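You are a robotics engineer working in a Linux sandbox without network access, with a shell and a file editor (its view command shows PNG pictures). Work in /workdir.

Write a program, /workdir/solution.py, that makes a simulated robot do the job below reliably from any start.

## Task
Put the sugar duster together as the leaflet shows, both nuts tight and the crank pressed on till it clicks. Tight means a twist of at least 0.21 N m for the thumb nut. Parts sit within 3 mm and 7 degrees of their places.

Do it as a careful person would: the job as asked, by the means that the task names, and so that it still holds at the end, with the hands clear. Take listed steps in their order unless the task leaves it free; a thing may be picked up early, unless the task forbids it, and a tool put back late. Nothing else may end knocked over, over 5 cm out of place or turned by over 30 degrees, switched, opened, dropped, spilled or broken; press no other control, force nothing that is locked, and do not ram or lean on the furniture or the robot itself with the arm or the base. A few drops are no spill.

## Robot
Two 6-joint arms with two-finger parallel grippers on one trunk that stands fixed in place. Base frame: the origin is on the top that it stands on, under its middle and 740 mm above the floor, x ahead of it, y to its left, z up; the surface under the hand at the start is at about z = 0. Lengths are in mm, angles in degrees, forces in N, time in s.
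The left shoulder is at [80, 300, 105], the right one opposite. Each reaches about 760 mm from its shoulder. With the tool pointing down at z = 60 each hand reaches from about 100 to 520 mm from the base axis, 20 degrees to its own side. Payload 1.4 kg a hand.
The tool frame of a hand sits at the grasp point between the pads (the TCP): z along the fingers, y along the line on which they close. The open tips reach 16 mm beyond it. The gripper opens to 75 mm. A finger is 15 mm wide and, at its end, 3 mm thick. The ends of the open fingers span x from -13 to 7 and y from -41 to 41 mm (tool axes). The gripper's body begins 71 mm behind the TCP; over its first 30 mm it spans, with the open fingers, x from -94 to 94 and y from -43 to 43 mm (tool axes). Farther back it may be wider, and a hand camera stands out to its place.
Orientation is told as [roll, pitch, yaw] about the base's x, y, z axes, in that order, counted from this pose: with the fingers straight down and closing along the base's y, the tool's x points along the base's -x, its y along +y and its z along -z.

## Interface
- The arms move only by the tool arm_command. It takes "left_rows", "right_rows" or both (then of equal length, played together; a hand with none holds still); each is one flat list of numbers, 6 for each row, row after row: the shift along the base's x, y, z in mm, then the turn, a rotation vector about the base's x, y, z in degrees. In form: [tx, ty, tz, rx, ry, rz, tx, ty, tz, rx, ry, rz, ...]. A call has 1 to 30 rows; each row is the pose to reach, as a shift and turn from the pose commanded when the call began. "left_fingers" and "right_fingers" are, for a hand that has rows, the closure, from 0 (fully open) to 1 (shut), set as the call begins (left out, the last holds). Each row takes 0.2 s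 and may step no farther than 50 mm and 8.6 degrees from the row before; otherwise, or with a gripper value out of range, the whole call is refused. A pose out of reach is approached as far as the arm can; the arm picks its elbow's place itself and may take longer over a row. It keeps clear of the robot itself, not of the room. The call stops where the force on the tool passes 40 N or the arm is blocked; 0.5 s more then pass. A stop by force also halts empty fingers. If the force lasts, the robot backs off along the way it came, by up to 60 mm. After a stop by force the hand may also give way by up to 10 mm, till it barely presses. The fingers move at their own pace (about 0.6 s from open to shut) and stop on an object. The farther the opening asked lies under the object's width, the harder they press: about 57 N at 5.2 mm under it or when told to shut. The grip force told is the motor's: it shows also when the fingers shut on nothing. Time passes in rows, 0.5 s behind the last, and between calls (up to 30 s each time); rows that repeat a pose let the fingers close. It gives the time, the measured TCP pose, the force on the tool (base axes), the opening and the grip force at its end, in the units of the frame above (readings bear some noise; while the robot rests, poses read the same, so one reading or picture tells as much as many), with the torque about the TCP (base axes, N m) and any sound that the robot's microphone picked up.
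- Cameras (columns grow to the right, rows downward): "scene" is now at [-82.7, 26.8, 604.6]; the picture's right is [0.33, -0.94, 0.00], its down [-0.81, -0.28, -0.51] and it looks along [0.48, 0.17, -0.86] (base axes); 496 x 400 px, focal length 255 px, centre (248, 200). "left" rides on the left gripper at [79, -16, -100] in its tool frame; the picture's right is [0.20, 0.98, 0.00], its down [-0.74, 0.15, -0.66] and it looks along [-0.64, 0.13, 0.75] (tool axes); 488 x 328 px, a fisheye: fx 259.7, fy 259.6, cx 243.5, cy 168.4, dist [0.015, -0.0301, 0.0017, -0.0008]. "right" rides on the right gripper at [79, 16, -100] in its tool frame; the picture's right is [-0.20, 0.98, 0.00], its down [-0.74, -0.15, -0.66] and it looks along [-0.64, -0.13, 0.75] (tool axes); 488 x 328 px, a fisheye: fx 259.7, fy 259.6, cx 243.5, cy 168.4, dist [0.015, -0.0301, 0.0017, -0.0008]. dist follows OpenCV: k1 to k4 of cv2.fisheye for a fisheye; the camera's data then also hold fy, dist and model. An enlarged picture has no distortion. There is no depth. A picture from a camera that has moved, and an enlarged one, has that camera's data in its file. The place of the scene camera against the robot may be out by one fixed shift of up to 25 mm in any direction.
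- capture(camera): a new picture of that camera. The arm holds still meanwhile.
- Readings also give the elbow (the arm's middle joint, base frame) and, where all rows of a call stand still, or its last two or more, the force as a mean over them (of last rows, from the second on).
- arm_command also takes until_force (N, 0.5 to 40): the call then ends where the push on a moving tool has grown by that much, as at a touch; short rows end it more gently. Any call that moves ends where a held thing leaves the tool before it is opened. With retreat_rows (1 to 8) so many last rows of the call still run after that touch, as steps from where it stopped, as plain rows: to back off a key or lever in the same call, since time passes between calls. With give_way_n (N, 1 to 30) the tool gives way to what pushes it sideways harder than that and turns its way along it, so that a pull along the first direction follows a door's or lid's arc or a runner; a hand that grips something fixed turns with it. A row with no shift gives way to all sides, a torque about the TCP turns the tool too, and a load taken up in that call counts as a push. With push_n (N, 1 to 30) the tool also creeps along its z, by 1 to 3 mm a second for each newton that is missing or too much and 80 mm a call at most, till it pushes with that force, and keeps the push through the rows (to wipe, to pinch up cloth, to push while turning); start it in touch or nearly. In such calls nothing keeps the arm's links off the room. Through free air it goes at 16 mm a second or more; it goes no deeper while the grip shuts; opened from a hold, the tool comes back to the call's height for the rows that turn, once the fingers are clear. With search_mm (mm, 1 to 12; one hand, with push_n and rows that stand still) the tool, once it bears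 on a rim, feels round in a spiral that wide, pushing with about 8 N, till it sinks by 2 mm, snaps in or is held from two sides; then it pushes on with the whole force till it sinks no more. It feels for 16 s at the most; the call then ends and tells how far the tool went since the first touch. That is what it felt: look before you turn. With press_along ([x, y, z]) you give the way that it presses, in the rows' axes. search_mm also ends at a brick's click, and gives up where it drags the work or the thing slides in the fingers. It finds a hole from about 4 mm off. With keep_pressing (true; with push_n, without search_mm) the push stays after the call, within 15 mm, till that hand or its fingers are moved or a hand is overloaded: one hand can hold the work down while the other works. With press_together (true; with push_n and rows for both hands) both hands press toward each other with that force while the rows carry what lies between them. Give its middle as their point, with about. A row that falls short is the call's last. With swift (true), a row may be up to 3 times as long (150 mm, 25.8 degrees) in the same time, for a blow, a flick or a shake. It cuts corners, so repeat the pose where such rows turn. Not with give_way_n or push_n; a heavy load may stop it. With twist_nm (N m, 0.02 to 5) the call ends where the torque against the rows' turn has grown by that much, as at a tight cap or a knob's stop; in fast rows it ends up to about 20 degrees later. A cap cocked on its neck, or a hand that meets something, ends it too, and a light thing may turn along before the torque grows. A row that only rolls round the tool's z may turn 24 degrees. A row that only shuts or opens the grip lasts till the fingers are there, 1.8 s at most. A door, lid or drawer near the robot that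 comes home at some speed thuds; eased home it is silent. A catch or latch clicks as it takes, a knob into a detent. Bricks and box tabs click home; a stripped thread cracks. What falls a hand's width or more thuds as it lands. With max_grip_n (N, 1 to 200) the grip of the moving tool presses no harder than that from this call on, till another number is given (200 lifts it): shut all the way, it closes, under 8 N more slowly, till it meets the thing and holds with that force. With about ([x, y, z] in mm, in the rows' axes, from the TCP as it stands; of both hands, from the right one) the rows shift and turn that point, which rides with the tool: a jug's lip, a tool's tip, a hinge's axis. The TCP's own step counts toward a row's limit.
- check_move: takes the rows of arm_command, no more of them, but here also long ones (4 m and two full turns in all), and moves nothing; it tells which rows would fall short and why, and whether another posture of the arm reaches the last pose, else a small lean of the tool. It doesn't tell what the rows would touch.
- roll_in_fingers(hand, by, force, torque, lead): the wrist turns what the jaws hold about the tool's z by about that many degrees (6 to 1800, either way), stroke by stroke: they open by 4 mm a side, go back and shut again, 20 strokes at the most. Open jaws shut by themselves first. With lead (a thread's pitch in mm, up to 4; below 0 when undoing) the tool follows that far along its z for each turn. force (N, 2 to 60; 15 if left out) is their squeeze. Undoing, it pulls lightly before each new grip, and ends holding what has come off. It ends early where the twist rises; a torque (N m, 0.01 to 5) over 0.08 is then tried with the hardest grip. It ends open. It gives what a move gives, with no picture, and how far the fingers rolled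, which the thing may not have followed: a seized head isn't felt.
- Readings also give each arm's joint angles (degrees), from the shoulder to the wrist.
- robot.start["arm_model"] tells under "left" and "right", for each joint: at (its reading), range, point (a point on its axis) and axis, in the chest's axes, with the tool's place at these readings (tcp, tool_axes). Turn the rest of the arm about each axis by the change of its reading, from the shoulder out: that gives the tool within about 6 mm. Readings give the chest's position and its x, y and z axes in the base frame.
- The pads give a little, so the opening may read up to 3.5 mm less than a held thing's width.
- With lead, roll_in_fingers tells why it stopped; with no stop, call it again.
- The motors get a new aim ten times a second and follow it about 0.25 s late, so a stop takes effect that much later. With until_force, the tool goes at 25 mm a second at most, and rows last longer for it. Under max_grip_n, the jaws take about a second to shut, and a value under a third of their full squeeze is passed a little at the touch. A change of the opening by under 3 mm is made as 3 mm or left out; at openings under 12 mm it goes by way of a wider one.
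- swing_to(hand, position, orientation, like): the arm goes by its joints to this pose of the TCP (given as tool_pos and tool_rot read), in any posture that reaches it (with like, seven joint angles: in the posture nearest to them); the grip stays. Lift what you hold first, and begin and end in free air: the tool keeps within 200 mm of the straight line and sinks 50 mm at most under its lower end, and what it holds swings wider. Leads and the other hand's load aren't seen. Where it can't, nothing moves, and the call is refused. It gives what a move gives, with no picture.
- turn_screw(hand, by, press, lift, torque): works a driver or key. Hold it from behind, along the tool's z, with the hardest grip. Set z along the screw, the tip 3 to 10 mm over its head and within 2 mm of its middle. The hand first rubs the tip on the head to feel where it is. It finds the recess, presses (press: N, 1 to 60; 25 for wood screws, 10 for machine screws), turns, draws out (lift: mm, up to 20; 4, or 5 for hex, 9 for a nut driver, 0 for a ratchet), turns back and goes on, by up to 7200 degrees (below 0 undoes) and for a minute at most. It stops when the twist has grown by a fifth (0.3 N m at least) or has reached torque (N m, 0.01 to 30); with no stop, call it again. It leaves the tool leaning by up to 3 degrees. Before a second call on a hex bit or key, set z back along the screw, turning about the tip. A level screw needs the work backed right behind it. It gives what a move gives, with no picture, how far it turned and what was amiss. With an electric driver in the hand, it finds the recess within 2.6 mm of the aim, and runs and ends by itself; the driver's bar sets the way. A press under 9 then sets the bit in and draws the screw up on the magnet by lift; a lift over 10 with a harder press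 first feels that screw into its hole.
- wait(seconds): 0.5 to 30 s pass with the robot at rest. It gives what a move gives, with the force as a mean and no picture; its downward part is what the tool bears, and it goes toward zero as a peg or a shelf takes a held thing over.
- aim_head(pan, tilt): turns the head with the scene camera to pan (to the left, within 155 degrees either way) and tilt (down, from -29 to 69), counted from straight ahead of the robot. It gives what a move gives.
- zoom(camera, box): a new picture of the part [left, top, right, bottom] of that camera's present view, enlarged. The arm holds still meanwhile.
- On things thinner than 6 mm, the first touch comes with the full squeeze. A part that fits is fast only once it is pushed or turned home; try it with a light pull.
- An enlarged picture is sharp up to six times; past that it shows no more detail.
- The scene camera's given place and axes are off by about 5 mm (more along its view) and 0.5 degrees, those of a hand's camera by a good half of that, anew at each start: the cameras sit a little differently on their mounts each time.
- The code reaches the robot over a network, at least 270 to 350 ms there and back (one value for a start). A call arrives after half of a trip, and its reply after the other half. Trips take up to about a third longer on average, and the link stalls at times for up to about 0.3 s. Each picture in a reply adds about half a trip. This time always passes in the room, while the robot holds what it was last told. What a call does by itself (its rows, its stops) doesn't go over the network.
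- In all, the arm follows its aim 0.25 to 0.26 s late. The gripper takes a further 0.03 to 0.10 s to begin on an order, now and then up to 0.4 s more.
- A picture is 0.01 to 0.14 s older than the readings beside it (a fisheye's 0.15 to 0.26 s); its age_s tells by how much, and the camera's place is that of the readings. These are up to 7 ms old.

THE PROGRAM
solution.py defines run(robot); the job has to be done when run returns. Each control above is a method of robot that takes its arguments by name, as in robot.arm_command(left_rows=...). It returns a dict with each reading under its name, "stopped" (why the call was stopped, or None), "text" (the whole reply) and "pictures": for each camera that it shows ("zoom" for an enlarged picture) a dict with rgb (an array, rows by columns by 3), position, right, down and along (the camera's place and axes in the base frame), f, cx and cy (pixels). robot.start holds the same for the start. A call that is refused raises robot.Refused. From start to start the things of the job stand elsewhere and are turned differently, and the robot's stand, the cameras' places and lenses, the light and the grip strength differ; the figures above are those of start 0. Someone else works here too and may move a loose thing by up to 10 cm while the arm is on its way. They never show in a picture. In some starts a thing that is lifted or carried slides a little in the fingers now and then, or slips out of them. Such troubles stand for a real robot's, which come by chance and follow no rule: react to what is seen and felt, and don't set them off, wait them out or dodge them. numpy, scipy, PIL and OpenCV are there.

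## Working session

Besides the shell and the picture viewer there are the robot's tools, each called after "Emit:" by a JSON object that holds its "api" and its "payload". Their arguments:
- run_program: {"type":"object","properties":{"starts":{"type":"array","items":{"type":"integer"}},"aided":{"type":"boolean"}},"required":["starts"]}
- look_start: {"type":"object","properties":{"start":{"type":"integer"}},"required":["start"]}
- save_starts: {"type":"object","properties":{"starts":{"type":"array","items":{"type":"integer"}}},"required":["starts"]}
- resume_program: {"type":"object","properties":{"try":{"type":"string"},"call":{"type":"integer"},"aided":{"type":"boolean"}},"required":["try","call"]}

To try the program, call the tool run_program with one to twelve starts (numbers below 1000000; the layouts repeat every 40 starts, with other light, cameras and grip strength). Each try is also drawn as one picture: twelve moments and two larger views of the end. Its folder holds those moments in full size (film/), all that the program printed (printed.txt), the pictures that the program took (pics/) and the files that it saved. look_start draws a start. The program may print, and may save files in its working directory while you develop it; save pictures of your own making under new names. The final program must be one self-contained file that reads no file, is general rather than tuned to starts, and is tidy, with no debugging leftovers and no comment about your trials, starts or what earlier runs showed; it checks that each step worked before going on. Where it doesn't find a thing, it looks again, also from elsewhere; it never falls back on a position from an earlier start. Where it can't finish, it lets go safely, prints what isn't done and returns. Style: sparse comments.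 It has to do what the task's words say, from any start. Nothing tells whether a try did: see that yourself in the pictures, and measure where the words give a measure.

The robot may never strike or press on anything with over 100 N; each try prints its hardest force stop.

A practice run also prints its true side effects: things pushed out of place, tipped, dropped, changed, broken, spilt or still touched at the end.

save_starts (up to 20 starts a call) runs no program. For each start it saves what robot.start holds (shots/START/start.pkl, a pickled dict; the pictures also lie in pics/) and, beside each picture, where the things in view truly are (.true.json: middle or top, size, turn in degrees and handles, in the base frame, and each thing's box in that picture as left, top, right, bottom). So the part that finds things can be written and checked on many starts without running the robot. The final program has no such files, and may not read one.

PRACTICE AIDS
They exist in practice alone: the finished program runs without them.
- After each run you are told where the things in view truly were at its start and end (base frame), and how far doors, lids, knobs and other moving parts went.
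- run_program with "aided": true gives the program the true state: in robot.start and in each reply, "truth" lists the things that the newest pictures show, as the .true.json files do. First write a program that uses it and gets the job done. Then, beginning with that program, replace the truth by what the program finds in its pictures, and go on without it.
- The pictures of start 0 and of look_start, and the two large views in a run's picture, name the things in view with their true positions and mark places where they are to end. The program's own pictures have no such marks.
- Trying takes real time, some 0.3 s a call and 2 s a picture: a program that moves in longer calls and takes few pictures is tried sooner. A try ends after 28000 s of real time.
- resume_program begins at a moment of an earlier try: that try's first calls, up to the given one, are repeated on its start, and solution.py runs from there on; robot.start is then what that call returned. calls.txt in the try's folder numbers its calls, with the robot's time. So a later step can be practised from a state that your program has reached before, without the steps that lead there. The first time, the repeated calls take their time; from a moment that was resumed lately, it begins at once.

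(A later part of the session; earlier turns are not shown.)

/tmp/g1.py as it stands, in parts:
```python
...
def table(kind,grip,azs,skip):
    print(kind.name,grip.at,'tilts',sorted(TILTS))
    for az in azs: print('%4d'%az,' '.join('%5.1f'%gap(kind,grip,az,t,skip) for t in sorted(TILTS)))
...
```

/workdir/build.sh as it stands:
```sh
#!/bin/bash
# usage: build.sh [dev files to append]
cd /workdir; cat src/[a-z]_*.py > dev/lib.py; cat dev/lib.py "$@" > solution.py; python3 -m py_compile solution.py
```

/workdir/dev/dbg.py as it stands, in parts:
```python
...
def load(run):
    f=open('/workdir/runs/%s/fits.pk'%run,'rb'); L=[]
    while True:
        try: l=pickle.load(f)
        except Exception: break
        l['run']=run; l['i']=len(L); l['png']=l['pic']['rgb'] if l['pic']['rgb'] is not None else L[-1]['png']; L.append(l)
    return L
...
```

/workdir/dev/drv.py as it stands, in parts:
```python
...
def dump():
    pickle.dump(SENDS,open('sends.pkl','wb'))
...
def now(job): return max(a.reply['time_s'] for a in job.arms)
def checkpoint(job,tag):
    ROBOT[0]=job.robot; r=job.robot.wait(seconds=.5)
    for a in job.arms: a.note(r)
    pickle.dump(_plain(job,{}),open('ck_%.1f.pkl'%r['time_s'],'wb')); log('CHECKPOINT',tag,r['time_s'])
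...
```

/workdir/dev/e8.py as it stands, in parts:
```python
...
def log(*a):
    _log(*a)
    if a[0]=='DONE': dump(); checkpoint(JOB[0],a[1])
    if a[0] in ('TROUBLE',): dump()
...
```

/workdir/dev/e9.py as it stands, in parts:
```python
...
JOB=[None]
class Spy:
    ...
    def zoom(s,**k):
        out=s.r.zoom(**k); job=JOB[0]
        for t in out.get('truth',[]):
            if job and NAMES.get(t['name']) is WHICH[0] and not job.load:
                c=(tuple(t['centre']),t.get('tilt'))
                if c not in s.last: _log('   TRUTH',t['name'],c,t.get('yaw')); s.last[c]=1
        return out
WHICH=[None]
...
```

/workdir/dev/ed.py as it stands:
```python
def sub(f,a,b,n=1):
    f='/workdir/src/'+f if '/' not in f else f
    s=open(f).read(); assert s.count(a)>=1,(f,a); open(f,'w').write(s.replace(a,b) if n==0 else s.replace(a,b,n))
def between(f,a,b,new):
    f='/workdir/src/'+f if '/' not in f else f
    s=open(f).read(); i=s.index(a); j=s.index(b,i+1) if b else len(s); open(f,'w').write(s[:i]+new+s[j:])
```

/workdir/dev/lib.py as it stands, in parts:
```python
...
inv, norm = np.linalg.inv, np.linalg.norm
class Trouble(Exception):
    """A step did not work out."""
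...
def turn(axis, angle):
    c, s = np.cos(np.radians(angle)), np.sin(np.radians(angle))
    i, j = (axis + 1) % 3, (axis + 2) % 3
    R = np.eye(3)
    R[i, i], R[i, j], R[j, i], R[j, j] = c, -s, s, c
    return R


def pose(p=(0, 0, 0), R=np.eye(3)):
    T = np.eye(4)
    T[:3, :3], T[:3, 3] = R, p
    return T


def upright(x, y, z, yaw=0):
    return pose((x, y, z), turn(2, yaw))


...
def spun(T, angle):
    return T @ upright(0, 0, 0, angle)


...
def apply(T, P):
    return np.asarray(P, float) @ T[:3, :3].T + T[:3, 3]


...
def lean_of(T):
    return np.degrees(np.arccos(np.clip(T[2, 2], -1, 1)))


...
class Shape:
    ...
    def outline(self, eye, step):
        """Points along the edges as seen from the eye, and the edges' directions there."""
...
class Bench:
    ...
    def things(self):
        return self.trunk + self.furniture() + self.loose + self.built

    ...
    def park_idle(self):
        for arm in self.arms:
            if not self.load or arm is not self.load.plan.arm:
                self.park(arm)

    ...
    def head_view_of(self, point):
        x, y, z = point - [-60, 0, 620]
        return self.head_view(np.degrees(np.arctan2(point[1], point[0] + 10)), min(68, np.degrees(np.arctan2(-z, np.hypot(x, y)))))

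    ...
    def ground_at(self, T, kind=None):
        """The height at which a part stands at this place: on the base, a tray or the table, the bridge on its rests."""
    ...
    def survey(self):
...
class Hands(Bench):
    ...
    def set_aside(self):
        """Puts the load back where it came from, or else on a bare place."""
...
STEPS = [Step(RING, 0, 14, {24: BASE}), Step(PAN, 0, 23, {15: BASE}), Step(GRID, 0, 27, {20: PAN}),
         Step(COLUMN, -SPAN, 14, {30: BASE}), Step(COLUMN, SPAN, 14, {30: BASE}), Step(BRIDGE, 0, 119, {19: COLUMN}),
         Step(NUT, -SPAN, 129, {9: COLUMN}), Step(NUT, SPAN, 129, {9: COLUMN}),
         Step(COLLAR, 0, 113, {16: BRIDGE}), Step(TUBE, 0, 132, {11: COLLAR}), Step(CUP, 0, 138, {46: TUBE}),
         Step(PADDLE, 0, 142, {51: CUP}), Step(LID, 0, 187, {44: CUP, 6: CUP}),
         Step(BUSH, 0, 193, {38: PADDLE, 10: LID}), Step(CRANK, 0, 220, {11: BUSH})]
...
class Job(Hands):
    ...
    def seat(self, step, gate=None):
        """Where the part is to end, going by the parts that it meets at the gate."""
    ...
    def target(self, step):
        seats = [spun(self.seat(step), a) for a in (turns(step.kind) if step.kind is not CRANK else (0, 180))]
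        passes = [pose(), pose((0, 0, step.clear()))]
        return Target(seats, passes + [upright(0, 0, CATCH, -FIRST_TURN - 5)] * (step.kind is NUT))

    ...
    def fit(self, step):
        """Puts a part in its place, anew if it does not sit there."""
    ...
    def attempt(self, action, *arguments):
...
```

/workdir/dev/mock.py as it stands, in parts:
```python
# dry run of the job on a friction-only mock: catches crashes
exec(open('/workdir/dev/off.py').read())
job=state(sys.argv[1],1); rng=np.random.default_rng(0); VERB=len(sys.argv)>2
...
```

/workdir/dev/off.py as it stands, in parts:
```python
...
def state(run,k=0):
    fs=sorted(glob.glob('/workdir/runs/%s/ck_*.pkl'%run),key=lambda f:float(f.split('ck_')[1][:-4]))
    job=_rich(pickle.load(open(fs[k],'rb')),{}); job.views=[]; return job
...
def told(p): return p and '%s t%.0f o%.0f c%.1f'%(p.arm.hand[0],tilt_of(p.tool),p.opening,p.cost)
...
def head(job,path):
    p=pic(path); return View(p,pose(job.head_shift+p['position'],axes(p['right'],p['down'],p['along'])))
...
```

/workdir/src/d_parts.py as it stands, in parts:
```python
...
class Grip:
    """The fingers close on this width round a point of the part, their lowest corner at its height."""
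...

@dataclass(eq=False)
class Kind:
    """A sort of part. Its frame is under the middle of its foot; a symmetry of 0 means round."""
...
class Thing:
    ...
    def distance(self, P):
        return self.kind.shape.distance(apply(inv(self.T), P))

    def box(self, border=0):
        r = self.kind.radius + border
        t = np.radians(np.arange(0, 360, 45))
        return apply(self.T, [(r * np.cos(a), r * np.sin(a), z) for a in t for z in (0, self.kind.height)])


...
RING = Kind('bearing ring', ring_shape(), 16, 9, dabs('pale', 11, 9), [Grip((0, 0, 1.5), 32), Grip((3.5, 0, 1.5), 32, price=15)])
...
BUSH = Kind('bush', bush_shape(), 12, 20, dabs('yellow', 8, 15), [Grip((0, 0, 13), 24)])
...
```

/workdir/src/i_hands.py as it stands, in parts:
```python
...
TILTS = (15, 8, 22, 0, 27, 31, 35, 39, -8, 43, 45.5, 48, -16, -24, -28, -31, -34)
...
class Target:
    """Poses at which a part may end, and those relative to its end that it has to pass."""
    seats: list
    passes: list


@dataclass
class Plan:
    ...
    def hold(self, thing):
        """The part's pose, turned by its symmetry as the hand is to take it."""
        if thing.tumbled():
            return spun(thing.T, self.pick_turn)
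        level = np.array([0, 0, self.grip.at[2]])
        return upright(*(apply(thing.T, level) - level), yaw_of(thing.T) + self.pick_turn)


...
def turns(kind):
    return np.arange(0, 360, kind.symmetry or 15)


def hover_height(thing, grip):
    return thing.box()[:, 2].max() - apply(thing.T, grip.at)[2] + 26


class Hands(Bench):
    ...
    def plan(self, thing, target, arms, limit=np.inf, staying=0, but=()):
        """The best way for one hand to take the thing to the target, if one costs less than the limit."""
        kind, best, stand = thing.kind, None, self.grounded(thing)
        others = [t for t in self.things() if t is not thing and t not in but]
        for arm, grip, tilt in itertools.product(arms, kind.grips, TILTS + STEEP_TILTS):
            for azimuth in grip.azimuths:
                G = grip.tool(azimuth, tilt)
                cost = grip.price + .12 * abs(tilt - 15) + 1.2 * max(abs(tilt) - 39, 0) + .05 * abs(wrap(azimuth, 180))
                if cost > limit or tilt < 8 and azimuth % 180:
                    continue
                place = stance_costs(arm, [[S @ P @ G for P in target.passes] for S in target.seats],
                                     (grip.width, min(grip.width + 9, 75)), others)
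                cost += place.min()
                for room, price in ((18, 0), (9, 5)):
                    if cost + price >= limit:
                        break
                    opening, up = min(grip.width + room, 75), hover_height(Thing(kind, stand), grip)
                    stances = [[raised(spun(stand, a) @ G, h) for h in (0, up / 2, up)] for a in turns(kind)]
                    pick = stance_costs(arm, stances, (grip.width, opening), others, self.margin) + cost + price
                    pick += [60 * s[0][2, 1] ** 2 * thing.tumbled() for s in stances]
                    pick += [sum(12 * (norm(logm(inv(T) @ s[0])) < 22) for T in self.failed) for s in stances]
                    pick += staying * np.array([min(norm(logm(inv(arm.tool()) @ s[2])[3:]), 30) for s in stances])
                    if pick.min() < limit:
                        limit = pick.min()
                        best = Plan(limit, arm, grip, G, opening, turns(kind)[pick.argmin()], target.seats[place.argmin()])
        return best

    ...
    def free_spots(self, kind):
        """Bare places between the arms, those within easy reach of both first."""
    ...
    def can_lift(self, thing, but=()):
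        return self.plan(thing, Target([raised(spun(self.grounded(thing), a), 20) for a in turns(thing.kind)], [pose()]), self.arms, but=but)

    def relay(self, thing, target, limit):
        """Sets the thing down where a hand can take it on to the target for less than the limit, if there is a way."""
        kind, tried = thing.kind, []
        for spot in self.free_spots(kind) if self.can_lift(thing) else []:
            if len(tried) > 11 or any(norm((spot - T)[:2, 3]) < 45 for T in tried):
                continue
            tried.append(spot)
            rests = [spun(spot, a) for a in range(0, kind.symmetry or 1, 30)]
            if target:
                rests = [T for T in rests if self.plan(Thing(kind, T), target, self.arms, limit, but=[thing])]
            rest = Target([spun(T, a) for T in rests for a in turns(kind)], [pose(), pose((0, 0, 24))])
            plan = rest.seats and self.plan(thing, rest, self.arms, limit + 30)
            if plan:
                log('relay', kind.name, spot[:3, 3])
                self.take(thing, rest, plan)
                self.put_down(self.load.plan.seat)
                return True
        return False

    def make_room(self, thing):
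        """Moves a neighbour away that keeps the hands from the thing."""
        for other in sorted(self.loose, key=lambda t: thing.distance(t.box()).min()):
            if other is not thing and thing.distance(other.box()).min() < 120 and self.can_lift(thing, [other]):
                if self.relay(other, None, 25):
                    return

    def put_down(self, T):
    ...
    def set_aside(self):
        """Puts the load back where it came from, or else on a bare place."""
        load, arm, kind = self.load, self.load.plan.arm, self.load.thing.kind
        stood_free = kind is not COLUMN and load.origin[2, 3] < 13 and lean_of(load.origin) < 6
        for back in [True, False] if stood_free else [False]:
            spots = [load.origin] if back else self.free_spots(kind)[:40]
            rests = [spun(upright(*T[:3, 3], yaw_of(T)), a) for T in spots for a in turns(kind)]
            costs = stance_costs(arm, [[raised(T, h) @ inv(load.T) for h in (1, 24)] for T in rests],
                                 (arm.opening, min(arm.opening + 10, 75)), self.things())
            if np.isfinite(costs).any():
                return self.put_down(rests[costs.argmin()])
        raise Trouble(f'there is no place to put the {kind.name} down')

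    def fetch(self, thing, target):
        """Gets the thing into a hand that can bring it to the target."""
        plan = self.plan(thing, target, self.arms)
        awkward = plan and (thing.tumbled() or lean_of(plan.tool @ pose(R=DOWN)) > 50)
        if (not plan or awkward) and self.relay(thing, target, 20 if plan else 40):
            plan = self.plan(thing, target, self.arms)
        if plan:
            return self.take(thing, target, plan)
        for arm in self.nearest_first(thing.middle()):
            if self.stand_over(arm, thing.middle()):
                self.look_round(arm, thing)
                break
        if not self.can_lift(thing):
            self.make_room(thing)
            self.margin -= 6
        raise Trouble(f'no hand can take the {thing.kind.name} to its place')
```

```bash
cd /workdir; cat > /tmp/e5.py <<'EOF'
exec(open('/workdir/dev/ed.py').read())
sub('d_parts.py',"""@dataclass(eq=False)
class Kind:""",'''class SideGrip(Grip):
    """A grip from above on a part that lies with its x axis down."""

    def tool(self, azimuth, tilt):
        return pose(self.at, turn(1, -90)) @ Grip((0, 0, -min(self.width / 2 - 2, 7)), self.width).tool(azimuth, tilt)


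@dataclass(eq=False)
class Kind:''')
sub('i_hands.py',"""    passes: list

""","""    passes: list
    grips: list = None

""")
sub('i_hands.py',"itertools.product(arms, kind.grips, TILTS","itertools.product(arms, target.grips or kind.grips, TILTS")
sub('i_hands.py',"""def hover_height(""","""def standing(kind, places):
    return Target([spun(T, a) for T in places for a in turns(kind)], [pose(), pose((0, 0, 24))])


def apart(spots, count):
    chosen = []
    for spot in spots:
        if all(norm((spot - T)[:2, 3]) >= 45 for T in chosen):
            chosen.append(spot)
    return chosen[:count]


def hover_height(""")
between('i_hands.py',"        kind, tried = thing.kind, []","    def make_room(",'''        kind = thing.kind
        for spot in apart(self.free_spots(kind), 12) if self.can_lift(thing) else []:
            rests = [spun(spot, a) for a in range(0, kind.symmetry or 1, 30)]
            if target:
                rests = [T for T in rests if self.plan(Thing(kind, T), target, self.arms, limit, but=[thing])]
            if self.carry(thing, standing(kind, rests), limit + 30):
                return True
        return False

    def carry(self, thing, target, limit):
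        plan = target.seats and self.plan(thing, target, self.arms, limit)
        if plan:
            log('carry', thing.kind.name, plan.seat[:3, 3], lean_of(plan.seat))
            self.take(thing, target, plan)
            self.put_down(self.load.plan.seat)
        return bool(plan)

    def lay_anew(self, thing):
        """Lays a lying part down so that a hand can stand it up, if there is a way."""
        kind, grip, others = thing.kind, thing.kind.grips[0], [t for t in self.things() if t is not thing]
        points = kind.shape.outline(np.array([0, 0, 999]), 6)[0]
        lying = pose((-kind.height / 2, 0, points[:, 0].max()), turn(1, 90))
        side = SideGrip((0, 0, min(grip.at[2] + 4, kind.height - 4)), grip.width, (0, 180))
        for spot in apart(self.free_spots(kind), 8):
            rests = [spun(spot, a) @ lying for a in range(0, 360, 30)]
            rests = [T for T in rests if min(t.distance(apply(T, points)).min() for t in others) > 3
                     and self.plan(Thing(kind, T), standing(kind, [spot]), self.arms, 55, but=[thing])]
            if self.carry(thing, Target(rests, [pose(), pose((-24, 0, 0))], [side]), 60):
                return True
        return False

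''')
sub('i_hands.py',"""        raise Trouble(f'there is no place to put the {kind.name} down')
""","""        if lean_of(load.origin) < 45:
            raise Trouble(f'there is no place to put the {kind.name} down')
        self.put_down(load.origin)
""")
sub('i_hands.py',"    def fetch(self, thing, target):","    def fetch(self, thing, target, laid=False):")
sub('i_hands.py',"""            return self.take(thing, target, plan)
        for arm in""","""            return self.take(thing, target, plan)
        if lean_of(thing.T) > 45 and not laid and self.lay_anew(thing):
            return self.fetch(thing, target, True)
        for arm in""")
EOF
python3 /tmp/e5.py && ./build.sh dev/drv.py dev/e8.py; cat > /tmp/t17.py <<'EOF'
exec(open('/workdir/dev/off.py').read())
job=state('047_start62',-1); job.margin=7; job.failed=[]; print(job.built[-1].kind.name)
R=turn(2,270)@turn(1,90); bush=Thing(BUSH,pose(np.array([345,-271,12])-R[:,2]*10,R)); job.loose.append(bush)
job.park_idle=lambda: None
job.head_view=lambda *a: head(job,'/workdir/runs/047_start62/pics/006_zoom.png')
def spots(kind):
    out=[]
    for x, y in itertools.product(range(130, 480, 20), range(-260, 261, 20)):
        T = upright(x, y, job.ground_at(upright(x, y, 0)))
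        disc = np.vstack([Thing(kind, T).box(border)[::2] for border in np.linspace(-kind.radius, 20, 6)])
        room = min(t.distance(disc + [0, 0, 4]).min() for t in job.things())
        if room>3 and T[2,3]<5: out.append((max(norm((T - arm.root)[:2, 3]) for arm in job.arms) - 2 * min(room, 20),T))
    return [T for _,T in sorted(out,key=lambda s:s[0])]
job.free_spots=spots
class L: pass
def take(thing,target,plan):
    print('take',told(plan),type(plan.grip).__name__,(plan.hold(thing)@plan.tool)[:3].round(2)); job.load=L(); job.load.plan=plan
def put(T): print('put',T[:3].round(2)); bush.T=T; job.load=None
job.take=take; job.put_down=put
t=time.time(); job.fetch(bush,job.target(STEPS[13])); print(time.time()-t)
EOF
python3 /tmp/t17.py; cat dev/e9.py
```

```text
lid
carry bush [130. -10.  12.] 90.0
take r t75 o42 c6.1 SideGrip [[   0.      1.     -0.    345.  ]
 [   0.97   -0.     -0.26 -274.55]
 [  -0.26    0.     -0.97   22.14]]
put [[  0.  -1.   0. 130.]
 [  0.   0.   1. -10.]
 [ -1.   0.   0.  12.]]
carry bush [270. -40.   4.] 0.0
take l t-45 o42 c22.8 Grip [[  0.     1.     0.   130.  ]
 [  0.71  -0.    -0.71  17.85]
 [ -0.71   0.    -0.71  21.02]]
put [[ -0.97   0.26   0.   270.  ]
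 [ -0.26  -0.97   0.   -40.  ]
 [  0.     0.     1.     4.  ]]
take l t35 o42 c9.4 Grip [[ -0.41   0.87   0.29 266.81]
 [  0.71   0.5   -0.5  -34.48]
 [ -0.57   0.    -0.82  33.83]]
69.64892196655273
# topples a part on purpose, then lets the job find it and stand it up
_log=log
def log(*a):
    _log(*a)
JOB=[None]
class Spy:
    def __init__(s,r): s.r=r; s.last={}
    def __getattr__(s,n): return getattr(s.r,n)
    def zoom(s,**k):
        out=s.r.zoom(**k); job=JOB[0]
        for t in out.get('truth',[]):
            if job and NAMES.get(t['name']) is WHICH[0] and not job.load:
                c=(tuple(t['centre']),t.get('tilt'))
                if c not in s.last: _log('   TRUTH',t['name'],c,t.get('yaw')); s.last[c]=1
        return out
WHICH=[None]
def run(robot):
    b=[t for t in robot.start['truth'] if t['name']=='duster base'][0]['centre']
    table={(346,91):(COLUMN,'out'),(353,97):(PADDLE,'out'),(373,-40):(TUBE,'out'),(376,-213):(CUP,'out'),(390,173):(NUT,'out'),(344,93):(BUSH,'out'),
           (369,190):(COLLAR,'out'),(380,93):(COLUMN,'in'),(326,188):(PADDLE,'in'),(286,144):(NUT,'in'),(299,74):(CUP,'in'),(354,178):(COLUMN,'stud')}
    kind,how=table[int(b[0]),int(b[1])]; WHICH[0]=kind; print(kind.name,how)
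    robot=Spy(robot); job=JOB[0]=Job(robot)
    try:
        job.survey(); checkpoint(job,'survey'); TAG[0]='x'
        thing=[t for t in job.loose if t.kind is kind][0]
        spots=[T for T in job.free_spots(replace(kind,radius=70))]+job.free_spots(kind); spot=spots[0]
        grip=kind.grips[0]; best=None
        if how=='stud':
            rest=Target([spun(spot,a) for a in turns(kind)],[pose(),pose((0,0,60))]); job.take(thing,rest,job.plan(thing,rest,job.arms)); arm=job.load.plan.arm
            job.travel(arm,arm.joints(raised(job.load.plan.seat,30)@inv(job.load.T))); arm.slide(raised(job.load.plan.seat,0)@inv(job.load.T),3); arm.relax(25)
            arm.slide(raised(arm.tool(),34),4); arm.grip(0,max_grip_n=200); arm.slide(raised(arm.tool(),20),4); log('stud',arm.opening)
        else:
            rest=Target([spun(spot,a) for a in turns(kind)],[pose(),pose((0,0,24))]); job.take(thing,rest,job.plan(thing,rest,job.arms)); arm=job.load.plan.arm; load=job.load
            up=inv(load.T)[:3,1]; opts=[]
            for ang in ((62,55,48,40) if how=='out' else (-62,-55,-48,-40)):
                for yaw in range(0,360,15):
                    R=turn(2,yaw)@expm(np.r_[0,0,0,up*ang])[:3,:3]; T=pose((0,0,0),R); P=apply(T,kind.shape.outline(np.array([0,0,999]),3)[0])
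                    T=pose(spot[:3,3]+[0,0,6-P[:,2].min()]-R[:,2]*[1,1,0]*kind.height/2,R)
                    c=stance_costs(arm,[[raised(T,h)@inv(load.T) for h in (0,30)]],(grip.width,min(grip.width+9,75)),job.things())[0]
                    if c<25: opts.append((c-abs(ang)+np.random.default_rng(yaw).uniform(0,10),T))
            T=min(opts,key=lambda o:o[0])[1]; log('release lean',lean_of(T))
            job.travel(arm,arm.joints(raised(T,30)@inv(load.T))); arm.slide(T@inv(load.T),4); arm.grip(min(grip.width+14,75),max_grip_n=200); robot.wait(seconds=1)
        log('RELEASED',now(job)); job.trying=None
        def stand():
            thing=[t for t in job.loose if t.kind is kind and (t.tumbled() or norm((t.T-spot)[:2,3])<150)] if not job.missing() else []
            if not thing: raise Trouble('not found')
            thing=min(thing,key=lambda t:norm((t.T-spot)[:2,3])-500*t.tumbled()); job.fetch(thing,job.target([s for s in STEPS if s.kind is kind][0]))
            log('FETCHED',now(job)); job.set_aside(); job.park_idle(); job.head_view_of(thing.T[:3,3]); print('stood up',thing.T[:3,3].round())
        for i in range(3):
            try: job.recover(); stand(); break
            except Trouble as e: log('TROUBLE',e,now(job)); print(e)
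    except Exception as e: print(repr(e)); log(traceback.format_exc())
    dump(); print('cpu %.0f'%time.process_time())
from dataclasses import replace
```

```bash
cd /workdir; for d in runs/045_start*; do echo -n "$d $(head -1 $d/printed.txt); "; done; echo; python3 - <<'EOF'
s=open('/workdir/dev/e9.py').read()
s=s.replace("""    kind,how=table[int(b[0]),int(b[1])]; WHICH[0]=kind; print(kind.name,how)
    robot=Spy(robot); job=JOB[0]=Job(robot)
""","""    kind,how=table.get((int(b[0]),int(b[1])),(BUSH,None)); WHICH[0]=kind; print(kind.name,how)
    robot=Spy(robot); job=JOB[0]=Job(robot)
    if not how:
        try:
            job.survey(); checkpoint(job,'survey'); TAG[0]='x'
            if abs(b[0]-333)<2 and abs(b[1]-196)<2:
                def go():
                    th=[t for t in job.loose if t.kind is BUSH]
                    if not th: raise Trouble('not found')
                    job.fetch(th[0],job.target(STEPS[13])); log('FETCHED',now(job)); job.set_aside(); job.park_idle(); job.head_view_of(th[0].T[:3,3]); print('stood up',th[0].T[:3,3].round())
                job.attempt(go)
            else:
                WHICH[0]=RING; job.attempt(job.uncover); job.fit(STEPS[0]); print('ring placed',job.margin); job.park_idle()
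        except Exception as e: print(repr(e)); log(traceback.format_exc())
        dump(); print('cpu %.0f'%time.process_time()); return
""")
s=s.replace("    def zoom(s,**k):\n","    def zoom(s,**k):\n        if time.time()-T0>1100: raise KeyError('too long')\n")
s=s.replace("for i in range(3):","for i in range(2):")
open('/workdir/dev/e13.py','w').write(s)
EOF
./build.sh dev/drv.py dev/e13.py
```

```text
runs/045_start1 column out; runs/045_start10 column in; runs/045_start11 paddle in; runs/045_start13 thumb nut in; runs/045_start14 sieve cup in; runs/045_start16 column stud; runs/045_start3 paddle out; runs/045_start4 hopper tube out; runs/045_start6 sieve cup out; runs/045_start7 thumb nut out; runs/045_start8 bush out; runs/045_start9 spout collar out; 
```

Emit:
{"api": "run_program", "payload": {"starts": [62,22,102,42,28,3,4,8], "aided": true}}

```text
start 62: the program ran to its end; ended at 378 s after 132 calls; force stops 0; side effects: none; picture: runs/048_start62/film.png
truly, at the start (base frame, mm): duster base middle [333.0, 196.0, 22.0], turned -93.0 degrees; bearing ring middle [297.0, 441.0, 9.0], turned 1.0 degrees; catch pan middle [292.0, 550.0, 16.0], turned -90.0 degrees; wire grid middle [448.0, 550.0, 17.0], turned -90.0 degrees; hopper bridge middle [488.0, -110.0, 17.0], turned -90.0 degrees; square column middle [495.0, 445.0, 66.0], turned -90.0 degrees; square column middle [495.0, 390.0, 66.0], turned -90.0 degrees; spout collar middle [141.0, -193.0, 15.0], turned 89.0 degrees; hopper tube middle [301.0, -116.0, 30.0], turned 3.0 degrees; sieve cup middle [144.0, -39.0, 28.0], turned 19.0 degrees; stirring paddle middle [291.0, -1.0, 49.0], turned 0.0 degrees; hopper lid middle [397.0, -143.0, 12.0], turned -170.0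 degrees; shaft bush middle [345.0, -271.0, 11.0], turned 0.0 degrees; thumb nut middle [328.0, 382.0, 11.0], turned -150.0 degrees; thumb nut middle [383.0, 433.0, 11.0], turned -6.0 degrees; crank handle middle [414.0, -37.0, 19.0], turned 96.0 degrees
truly, at the end (base frame, mm): duster base middle [333.0, 196.0, 22.0], turned -93.0 degrees; bearing ring middle [297.0, 441.0, 9.0], turned 1.0 degrees; catch pan middle [292.0, 550.0, 16.0], turned -90.0 degrees; wire grid middle [448.0, 550.0, 17.0], turned -90.0 degrees; hopper bridge middle [488.0, -110.0, 17.0], turned -90.0 degrees; square column middle [495.0, 445.0, 66.0], turned -90.0 degrees; square column middle [495.0, 390.0, 66.0], turned -90.0 degrees; spout collar middle [141.0, -193.0, 15.0], turned 89.0 degrees; hopper tube middle [301.0, -116.0, 30.0], turned 3.0 degrees; sieve cup middle [144.0, -39.0, 28.0], turned 19.0 degrees; stirring paddle middle [291.0, -1.0, 49.0], turned 0.0 degrees; hopper lid middle [397.0, -143.0, 12.0], turned -170.0 degrees; shaft bush middle [177.0, 38.0, 10.0], turned 117.0 degrees; thumb nut middle [328.0, 382.0, 11.0], turned -150.0 degrees; thumb nut middle [383.0, 433.0, 11.0], turned -6.0 degrees; crank handle middle [414.0, -37.0, 19.0], turned 96.0 degrees
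bush None
stood up [173.  33.   1.]
cpu 119

start 22: the program ran to its end; ended at 444 s after 153 calls; force stops 1, the hardest at 40 N; side effects: none; picture: runs/048_start22/film.png
truly, at the start (base frame, mm): duster base middle [333.0, 196.0, 22.0], turned -93.0 degrees; bearing ring middle [297.0, 441.0, 9.0], turned 1.0 degrees; catch pan middle [292.0, 550.0, 16.0], turned -90.0 degrees; wire grid middle [448.0, 550.0, 17.0], turned -90.0 degrees; hopper bridge middle [488.0, -110.0, 17.0], turned -90.0 degrees; square column middle [495.0, 445.0, 66.0], turned -90.0 degrees; square column middle [495.0, 390.0, 66.0], turned -90.0 degrees; spout collar middle [141.0, -193.0, 15.0], turned 89.0 degrees; hopper tube middle [301.0, -116.0, 30.0], turned 3.0 degrees; sieve cup middle [144.0, -39.0, 28.0], turned 19.0 degrees; stirring paddle middle [291.0, -1.0, 49.0], turned 0.0 degrees; hopper lid middle [397.0, -143.0, 12.0], turned -170.0 degrees; shaft bush middle [345.0, -271.0, 11.0], turned 0.0 degrees; thumb nut middle [328.0, 382.0, 11.0], turned -150.0 degrees; thumb nut middle [383.0, 433.0, 11.0], turned -6.0 degrees; crank handle middle [414.0, -37.0, 19.0], turned 96.0 degrees
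truly, at the end (base frame, mm): duster base middle [333.0, 196.0, 22.0], turned -93.0 degrees; bearing ring middle [297.0, 441.0, 9.0], turned 1.0 degrees; catch pan middle [292.0, 550.0, 16.0], turned -90.0 degrees; wire grid middle [448.0, 550.0, 17.0], turned -90.0 degrees; hopper bridge middle [488.0, -110.0, 17.0], turned -90.0 degrees; square column middle [495.0, 445.0, 66.0], turned -90.0 degrees; square column middle [495.0, 390.0, 66.0], turned -90.0 degrees; spout collar middle [141.0, -193.0, 15.0], turned 89.0 degrees; hopper tube middle [301.0, -116.0, 30.0], turned 3.0 degrees; sieve cup middle [94.0, -100.0, 28.0], turned 19.0 degrees; stirring paddle middle [291.0, -1.0, 49.0], turned 0.0 degrees; hopper lid middle [397.0, -143.0, 12.0], turned -170.0 degrees; shaft bush middle [179.0, 16.0, 10.0], turned 103.0 degrees; thumb nut middle [328.0, 382.0, 11.0], turned -150.0 degrees; thumb nut middle [383.0, 433.0, 11.0], turned -6.0 degrees; crank handle middle [414.0, -37.0, 19.0], turned 96.0 degrees
bush None
Trying again, as the left arm stopped: stopped in row 1 (left hand): the force on the tool passed its limit at 40 N (the readings are from after the stop); the commanded pose is now the measured one.
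stood up [172.  12.   2.]
cpu 139

start 102: the program ran to its end; ended at 375 s after 132 calls; force stops 0; side effects: none; picture: runs/048_start102/film.png
truly, at the start (base frame, mm): duster base middle [333.0, 196.0, 22.0], turned -93.0 degrees; bearing ring middle [297.0, 441.0, 9.0], turned 1.0 degrees; catch pan middle [292.0, 550.0, 16.0], turned -90.0 degrees; wire grid middle [448.0, 550.0, 17.0], turned -90.0 degrees; hopper bridge middle [488.0, -110.0, 17.0], turned -90.0 degrees; square column middle [495.0, 445.0, 66.0], turned -90.0 degrees; square column middle [495.0, 390.0, 66.0], turned -90.0 degrees; spout collar middle [141.0, -193.0, 15.0], turned 89.0 degrees; hopper tube middle [301.0, -116.0, 30.0], turned 3.0 degrees; sieve cup middle [144.0, -39.0, 28.0], turned 19.0 degrees; stirring paddle middle [291.0, -1.0, 49.0], turned 0.0 degrees; hopper lid middle [397.0, -143.0, 12.0], turned -170.0 degrees; shaft bush middle [345.0, -271.0, 11.0], turned 0.0 degrees; thumb nut middle [328.0, 382.0, 11.0], turned -150.0 degrees; thumb nut middle [383.0, 433.0, 11.0], turned -6.0 degrees; crank handle middle [414.0, -37.0, 19.0], turned 96.0 degrees
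truly, at the end (base frame, mm): duster base middle [333.0, 196.0, 22.0], turned -93.0 degrees; bearing ring middle [297.0, 441.0, 9.0], turned 1.0 degrees; catch pan middle [292.0, 550.0, 16.0], turned -90.0 degrees; wire grid middle [448.0, 550.0, 17.0], turned -90.0 degrees; hopper bridge middle [488.0, -110.0, 17.0], turned -90.0 degrees; square column middle [495.0, 445.0, 66.0], turned -90.0 degrees; square column middle [495.0, 390.0, 66.0], turned -90.0 degrees; spout collar middle [141.0, -193.0, 15.0], turned 89.0 degrees; hopper tube middle [301.0, -116.0, 30.0], turned 3.0 degrees; sieve cup middle [144.0, -39.0, 28.0], turned 19.0 degrees; stirring paddle middle [291.0, -1.0, 49.0], turned 0.0 degrees; hopper lid middle [397.0, -143.0, 12.0], turned -170.0 degrees; shaft bush middle [178.0, 14.0, 10.0], turned 98.0 degrees; thumb nut middle [328.0, 382.0, 11.0], turned -150.0 degrees; thumb nut middle [383.0, 433.0, 11.0], turned -6.0 degrees; crank handle middle [414.0, -37.0, 19.0], turned 96.0 degrees
bush None
stood up [173.  13.   1.]
cpu 119

start 42: the program ran to its end; ended at 442 s after 104 calls; force stops 0; side effects: none; picture: runs/048_start42/film.png
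truly, at the start (base frame, mm): duster base middle [321.0, 183.0, 22.0], turned -102.0 degrees; catch pan middle [276.0, 547.0, 16.0], turned 33.0 degrees; wire grid middle [448.0, 550.0, 17.0], turned -90.0 degrees; hopper bridge middle [488.0, -110.0, 17.0], turned -90.0 degrees; square column middle [495.0, 445.0, 66.0], turned -90.0 degrees; spout collar middle [258.0, -25.0, 19.0], turned -90.0 degrees; hopper tube middle [241.0, -156.0, 30.0], turned 93.0 degrees; sieve cup middle [161.0, -74.0, 28.0], turned 77.0 degrees; stirring paddle middle [419.0, -53.0, 49.0], turned 19.0 degrees; hopper lid middle [335.0, -110.0, 12.0], turned -90.0 degrees; shaft bush middle [360.0, -181.0, 14.0], turned 28.0 degrees; thumb nut middle [327.0, 387.0, 11.0], turned -143.0 degrees; thumb nut middle [426.0, 409.0, 11.0], turned 29.0 degrees; crank handle middle [416.0, -184.0, 19.0], turned -54.0 degrees; hopper tray middle [370.0, -110.0, 7.0], turned -90.0 degrees; pan tray middle [370.0, 490.0, 12.0], turned -90.0 degrees
truly, at the end (base frame, mm): duster base middle [321.0, 183.0, 22.0], turned -102.0 degrees; bearing ring middle [322.0, 183.0, 19.0], turned -72.0 degrees; catch pan middle [276.0, 547.0, 16.0], turned 33.0 degrees; wire grid middle [448.0, 550.0, 17.0], turned -90.0 degrees; hopper bridge middle [488.0, -110.0, 17.0], turned -90.0 degrees; square column middle [495.0, 445.0, 66.0], turned -90.0 degrees; square column middle [495.0, 390.0, 66.0], turned -90.0 degrees; spout collar middle [258.0, -25.0, 19.0], turned -90.0 degrees; hopper tube middle [241.0, -156.0, 30.0], turned 93.0 degrees; sieve cup middle [161.0, -74.0, 28.0], turned 77.0 degrees; stirring paddle middle [419.0, -53.0, 49.0], turned 19.0 degrees; hopper lid middle [335.0,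 -110.0, 12.0], turned -90.0 degrees; shaft bush middle [360.0, -181.0, 14.0], turned 28.0 degrees; thumb nut middle [327.0, 387.0, 11.0], turned -143.0 degrees; thumb nut middle [426.0, 409.0, 11.0], turned 28.0 degrees; crank handle middle [416.0, -184.0, 19.0], turned -54.0 degrees
bush None
ring placed 7
cpu 226

start 28: the program ran to its end; ended at 235 s after 84 calls; force stops 0; side effects: none; picture: runs/048_start28/film.png
truly, at the start (base frame, mm): duster base middle [334.0, 67.0, 22.0], turned -90.0 degrees; bearing ring middle [140.0, 280.0, 5.0], turned -86.0 degrees; catch pan middle [290.0, 461.0, 16.0], turned -61.0 degrees; wire grid middle [448.0, 450.0, 17.0], turned -90.0 degrees; hopper bridge middle [488.0, -210.0, 17.0], turned -90.0 degrees; square column middle [495.0, 345.0, 66.0], turned -90.0 degrees; square column middle [495.0, 290.0, 66.0], turned -90.0 degrees; spout collar middle [258.0, -125.0, 19.0], turned -90.0 degrees; hopper tube middle [104.0, -133.0, 26.0], turned -124.0 degrees; sieve cup middle [206.0, -377.0, 28.0], turned -161.0 degrees; stirring paddle middle [335.0, -125.0, 49.0], turned -90.0 degrees; hopper lid middle [351.0, -249.0, 12.0], turned 73.0 degrees; shaft bush middle [362.0, -322.0, 14.0], turned 100.0 degrees; thumb nut middle [325.0, 320.0, 11.0], turned -90.0 degrees; thumb nut middle [431.0, 337.0, 11.0], turned 145.0 degrees; crank handle middle [410.0, -209.0, 19.0], turned -90.0 degrees
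truly, at the end (base frame, mm): duster base middle [334.0, 67.0, 22.0], turned -90.0 degrees; bearing ring middle [334.0, 67.0, 19.0], turned -57.0 degrees; catch pan middle [290.0, 461.0, 16.0], turned -61.0 degrees; wire grid middle [448.0, 450.0, 17.0], turned -90.0 degrees; hopper bridge middle [488.0, -210.0, 17.0], turned -90.0 degrees; square column middle [495.0, 345.0, 66.0], turned -90.0 degrees; square column middle [495.0, 290.0, 66.0], turned -90.0 degrees; spout collar middle [258.0, -125.0, 19.0], turned -90.0 degrees; hopper tube middle [104.0, -133.0, 26.0], turned -124.0 degrees; sieve cup middle [206.0, -377.0, 28.0], turned -161.0 degrees; stirring paddle middle [335.0, -125.0, 49.0], turned -90.0 degrees; hopper lid middle [351.0, -249.0, 12.0], turned 73.0 degrees; shaft bush middle [362.0, -322.0, 14.0], turned 100.0 degrees; thumb nut middle [325.0, 320.0, 11.0], turned -90.0 degrees; thumb nut middle [431.0, 337.0, 11.0], turned 145.0 degrees; crank handle middle [410.0, -209.0, 19.0], turned -90.0 degrees
bush None
ring placed 7
cpu 58

start 3: the program ran to its end; ended at 660 s after 164 calls; force stops 0; side effects: none; picture: runs/048_start3/film.png
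truly, at the start (base frame, mm): duster base middle [353.0, 97.0, 22.0], turned -89.0 degrees; bearing ring middle [170.0, 285.0, 5.0], turned 141.0 degrees; catch pan middle [300.0, 431.0, 16.0], turned -101.0 degrees; wire grid middle [453.0, 451.0, 17.0], turned -89.0 degrees; hopper bridge middle [488.0, -210.0, 17.0], turned -90.0 degrees; square column middle [501.0, 346.0, 66.0], turned -89.0 degrees; square column middle [502.0, 291.0, 66.0], turned -89.0 degrees; spout collar middle [304.0, -379.0, 15.0], turned 44.0 degrees; hopper tube middle [177.0, -322.0, 26.0], turned -166.0 degrees; sieve cup middle [103.0, -130.0, 28.0], turned 90.0 degrees; stirring paddle middle [352.0, -97.0, 49.0], turned -84.0 degrees; hopper lid middle [333.0, -198.0, 12.0], turned 81.0 degrees; shaft bush middle [425.0, -279.0, 14.0], turned -70.0 degrees; thumb nut middle [332.0, 320.0, 11.0], turned -89.0 degrees; thumb nut middle [445.0, 362.0, 11.0], turned -179.0 degrees; crank handle middle [407.0, -156.0, 19.0], turned -71.0 degrees
truly, at the end (base frame, mm): duster base middle [353.0, 97.0, 22.0], turned -89.0 degrees; bearing ring middle [170.0, 285.0, 5.0], turned 141.0 degrees; catch pan middle [300.0, 431.0, 16.0], turned -101.0 degrees; wire grid middle [453.0, 451.0, 17.0], turned -89.0 degrees; hopper bridge middle [488.0, -210.0, 17.0], turned -90.0 degrees; square column middle [501.0, 346.0, 66.0], turned -89.0 degrees; square column middle [502.0, 291.0, 66.0], turned -89.0 degrees; spout collar middle [304.0, -379.0, 15.0], turned 44.0 degrees; hopper tube middle [177.0, -322.0, 26.0], turned -166.0 degrees; sieve cup middle [103.0, -130.0, 28.0], turned 90.0 degrees; stirring paddle middle [148.0, -45.0, 11.0], turned -174.0 degrees; hopper lid middle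 [333.0, -198.0, 12.0], turned 81.0 degrees; shaft bush middle [425.0, -279.0, 14.0], turned -70.0 degrees; thumb nut middle [332.0, 320.0, 11.0], turned -89.0 degrees; thumb nut middle [445.0, 362.0, 11.0], turned -179.0 degrees; crank handle middle [407.0, -156.0, 19.0], turned -71.0 degrees
paddle out
not found
no hand can take the paddle to its place
cpu 408

start 4: the program ran to its end; ended at 209 s after 71 calls; force stops 0; side effects: none; picture: runs/048_start4/film.png
truly, at the start (base frame, mm): duster base middle [373.0, -40.0, 22.0], turned 175.0 degrees; bearing ring middle [138.0, 154.0, 5.0], turned 18.0 degrees; catch pan middle [292.0, 350.0, 16.0], turned -90.0 degrees; wire grid middle [448.0, 350.0, 17.0], turned -90.0 degrees; hopper bridge middle [488.0, -310.0, 17.0], turned -90.0 degrees; square column middle [495.0, 245.0, 66.0], turned -90.0 degrees; square column middle [495.0, 190.0, 66.0], turned -90.0 degrees; spout collar middle [258.0, -225.0, 19.0], turned -90.0 degrees; hopper tube middle [136.0, -415.0, 26.0], turned 136.0 degrees; sieve cup middle [146.0, -227.0, 28.0], turned -177.0 degrees; stirring paddle middle [333.0, -207.0, 49.0], turned 31.0 degrees; hopper lid middle [317.0, -399.0, 12.0], turned -100.0 degrees; shaft bush middle [321.0, -460.0, 10.0], turned 85.0 degrees; thumb nut middle [349.0, 194.0, 11.0], turned -113.0 degrees; thumb nut middle [411.0, 230.0, 11.0], turned -41.0 degrees; crank handle middle [405.0, -409.0, 19.0], turned -44.0 degrees
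truly, at the end (base frame, mm): duster base middle [373.0, -40.0, 22.0], turned 175.0 degrees; bearing ring middle [138.0, 154.0, 5.0], turned 18.0 degrees; catch pan middle [292.0, 350.0, 16.0], turned -90.0 degrees; wire grid middle [448.0, 350.0, 17.0], turned -90.0 degrees; hopper bridge middle [488.0, -310.0, 17.0], turned -90.0 degrees; square column middle [495.0, 245.0, 66.0], turned -90.0 degrees; square column middle [495.0, 190.0, 66.0], turned -90.0 degrees; spout collar middle [258.0, -225.0, 19.0], turned -90.0 degrees; hopper tube middle [127.0, -65.0, 24.0], turned -57.0 degrees; sieve cup middle [146.0, -227.0, 28.0], turned -177.0 degrees; stirring paddle middle [333.0, -207.0, 49.0], turned 31.0 degrees; hopper lid middle [317.0, -399.0, 12.0], turned -100.0 degrees; shaft bush middle [321.0, -460.0, 10.0], turned 85.0 degrees; thumb nut middle [349.0, 194.0, 11.0], turned -113.0 degrees; thumb nut middle [411.0, 230.0, 11.0], turned -41.0 degrees; crank handle middle [405.0, -409.0, 19.0], turned -44.0 degrees
hopper tube out
the right arm stopped: out of reach
the right arm stopped: out of reach
cpu 53

start 8: the program ran to its end; ended at 336 s after 109 calls; force stops 0; side effects: none; picture: runs/048_start8/film.png
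truly, at the start (base frame, mm): duster base middle [344.0, 93.0, 22.0], turned -92.0 degrees; catch pan middle [292.0, 450.0, 16.0], turned -90.0 degrees; wire grid middle [448.0, 450.0, 17.0], turned -90.0 degrees; hopper bridge middle [488.0, -210.0, 17.0], turned -90.0 degrees; square column middle [495.0, 345.0, 66.0], turned -90.0 degrees; square column middle [495.0, 290.0, 66.0], turned -90.0 degrees; spout collar middle [124.0, -141.0, 15.0], turned 42.0 degrees; hopper tube middle [258.0, -210.0, 30.0], turned -90.0 degrees; sieve cup middle [258.0, -295.0, 32.0], turned -90.0 degrees; stirring paddle middle [235.0, -110.0, 49.0], turned -45.0 degrees; hopper lid middle [335.0, -210.0, 12.0], turned -90.0 degrees; shaft bush middle [390.0, -246.0, 14.0], turned 0.0 degrees; thumb nut middle [330.0, 286.0, 11.0], turned 127.0 degrees; thumb nut middle [338.0, 343.0, 11.0], turned 9.0 degrees; crank handle middle [300.0, -110.0, 19.0], turned 104.0 degrees; hopper tray middle [370.0, -210.0, 7.0], turned -90.0 degrees
truly, at the end (base frame, mm): duster base middle [344.0, 93.0, 22.0], turned -92.0 degrees; bearing ring middle [156.0, 333.0, 5.0], turned 106.0 degrees; catch pan middle [292.0, 450.0, 16.0], turned -90.0 degrees; wire grid middle [448.0, 450.0, 17.0], turned -90.0 degrees; hopper bridge middle [488.0, -210.0, 17.0], turned -90.0 degrees; square column middle [495.0, 345.0, 66.0], turned -90.0 degrees; square column middle [495.0, 290.0, 66.0], turned -90.0 degrees; spout collar middle [124.0, -141.0, 15.0], turned 42.0 degrees; hopper tube middle [258.0, -210.0, 30.0], turned -90.0 degrees; sieve cup middle [258.0, -295.0, 32.0], turned -90.0 degrees; stirring paddle middle [235.0, -110.0, 49.0], turned -45.0 degrees; hopper lid middle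 [335.0, -210.0, 12.0], turned -90.0 degrees; shaft bush middle [158.0, 11.0, 11.0], turned -105.0 degrees; thumb nut middle [330.0, 286.0, 11.0], turned 127.0 degrees; thumb nut middle [338.0, 343.0, 11.0], turned 9.0 degrees; crank handle middle [300.0, -110.0, 19.0], turned 104.0 degrees
bush out
stood up [150.  18.  12.]
cpu 110
```

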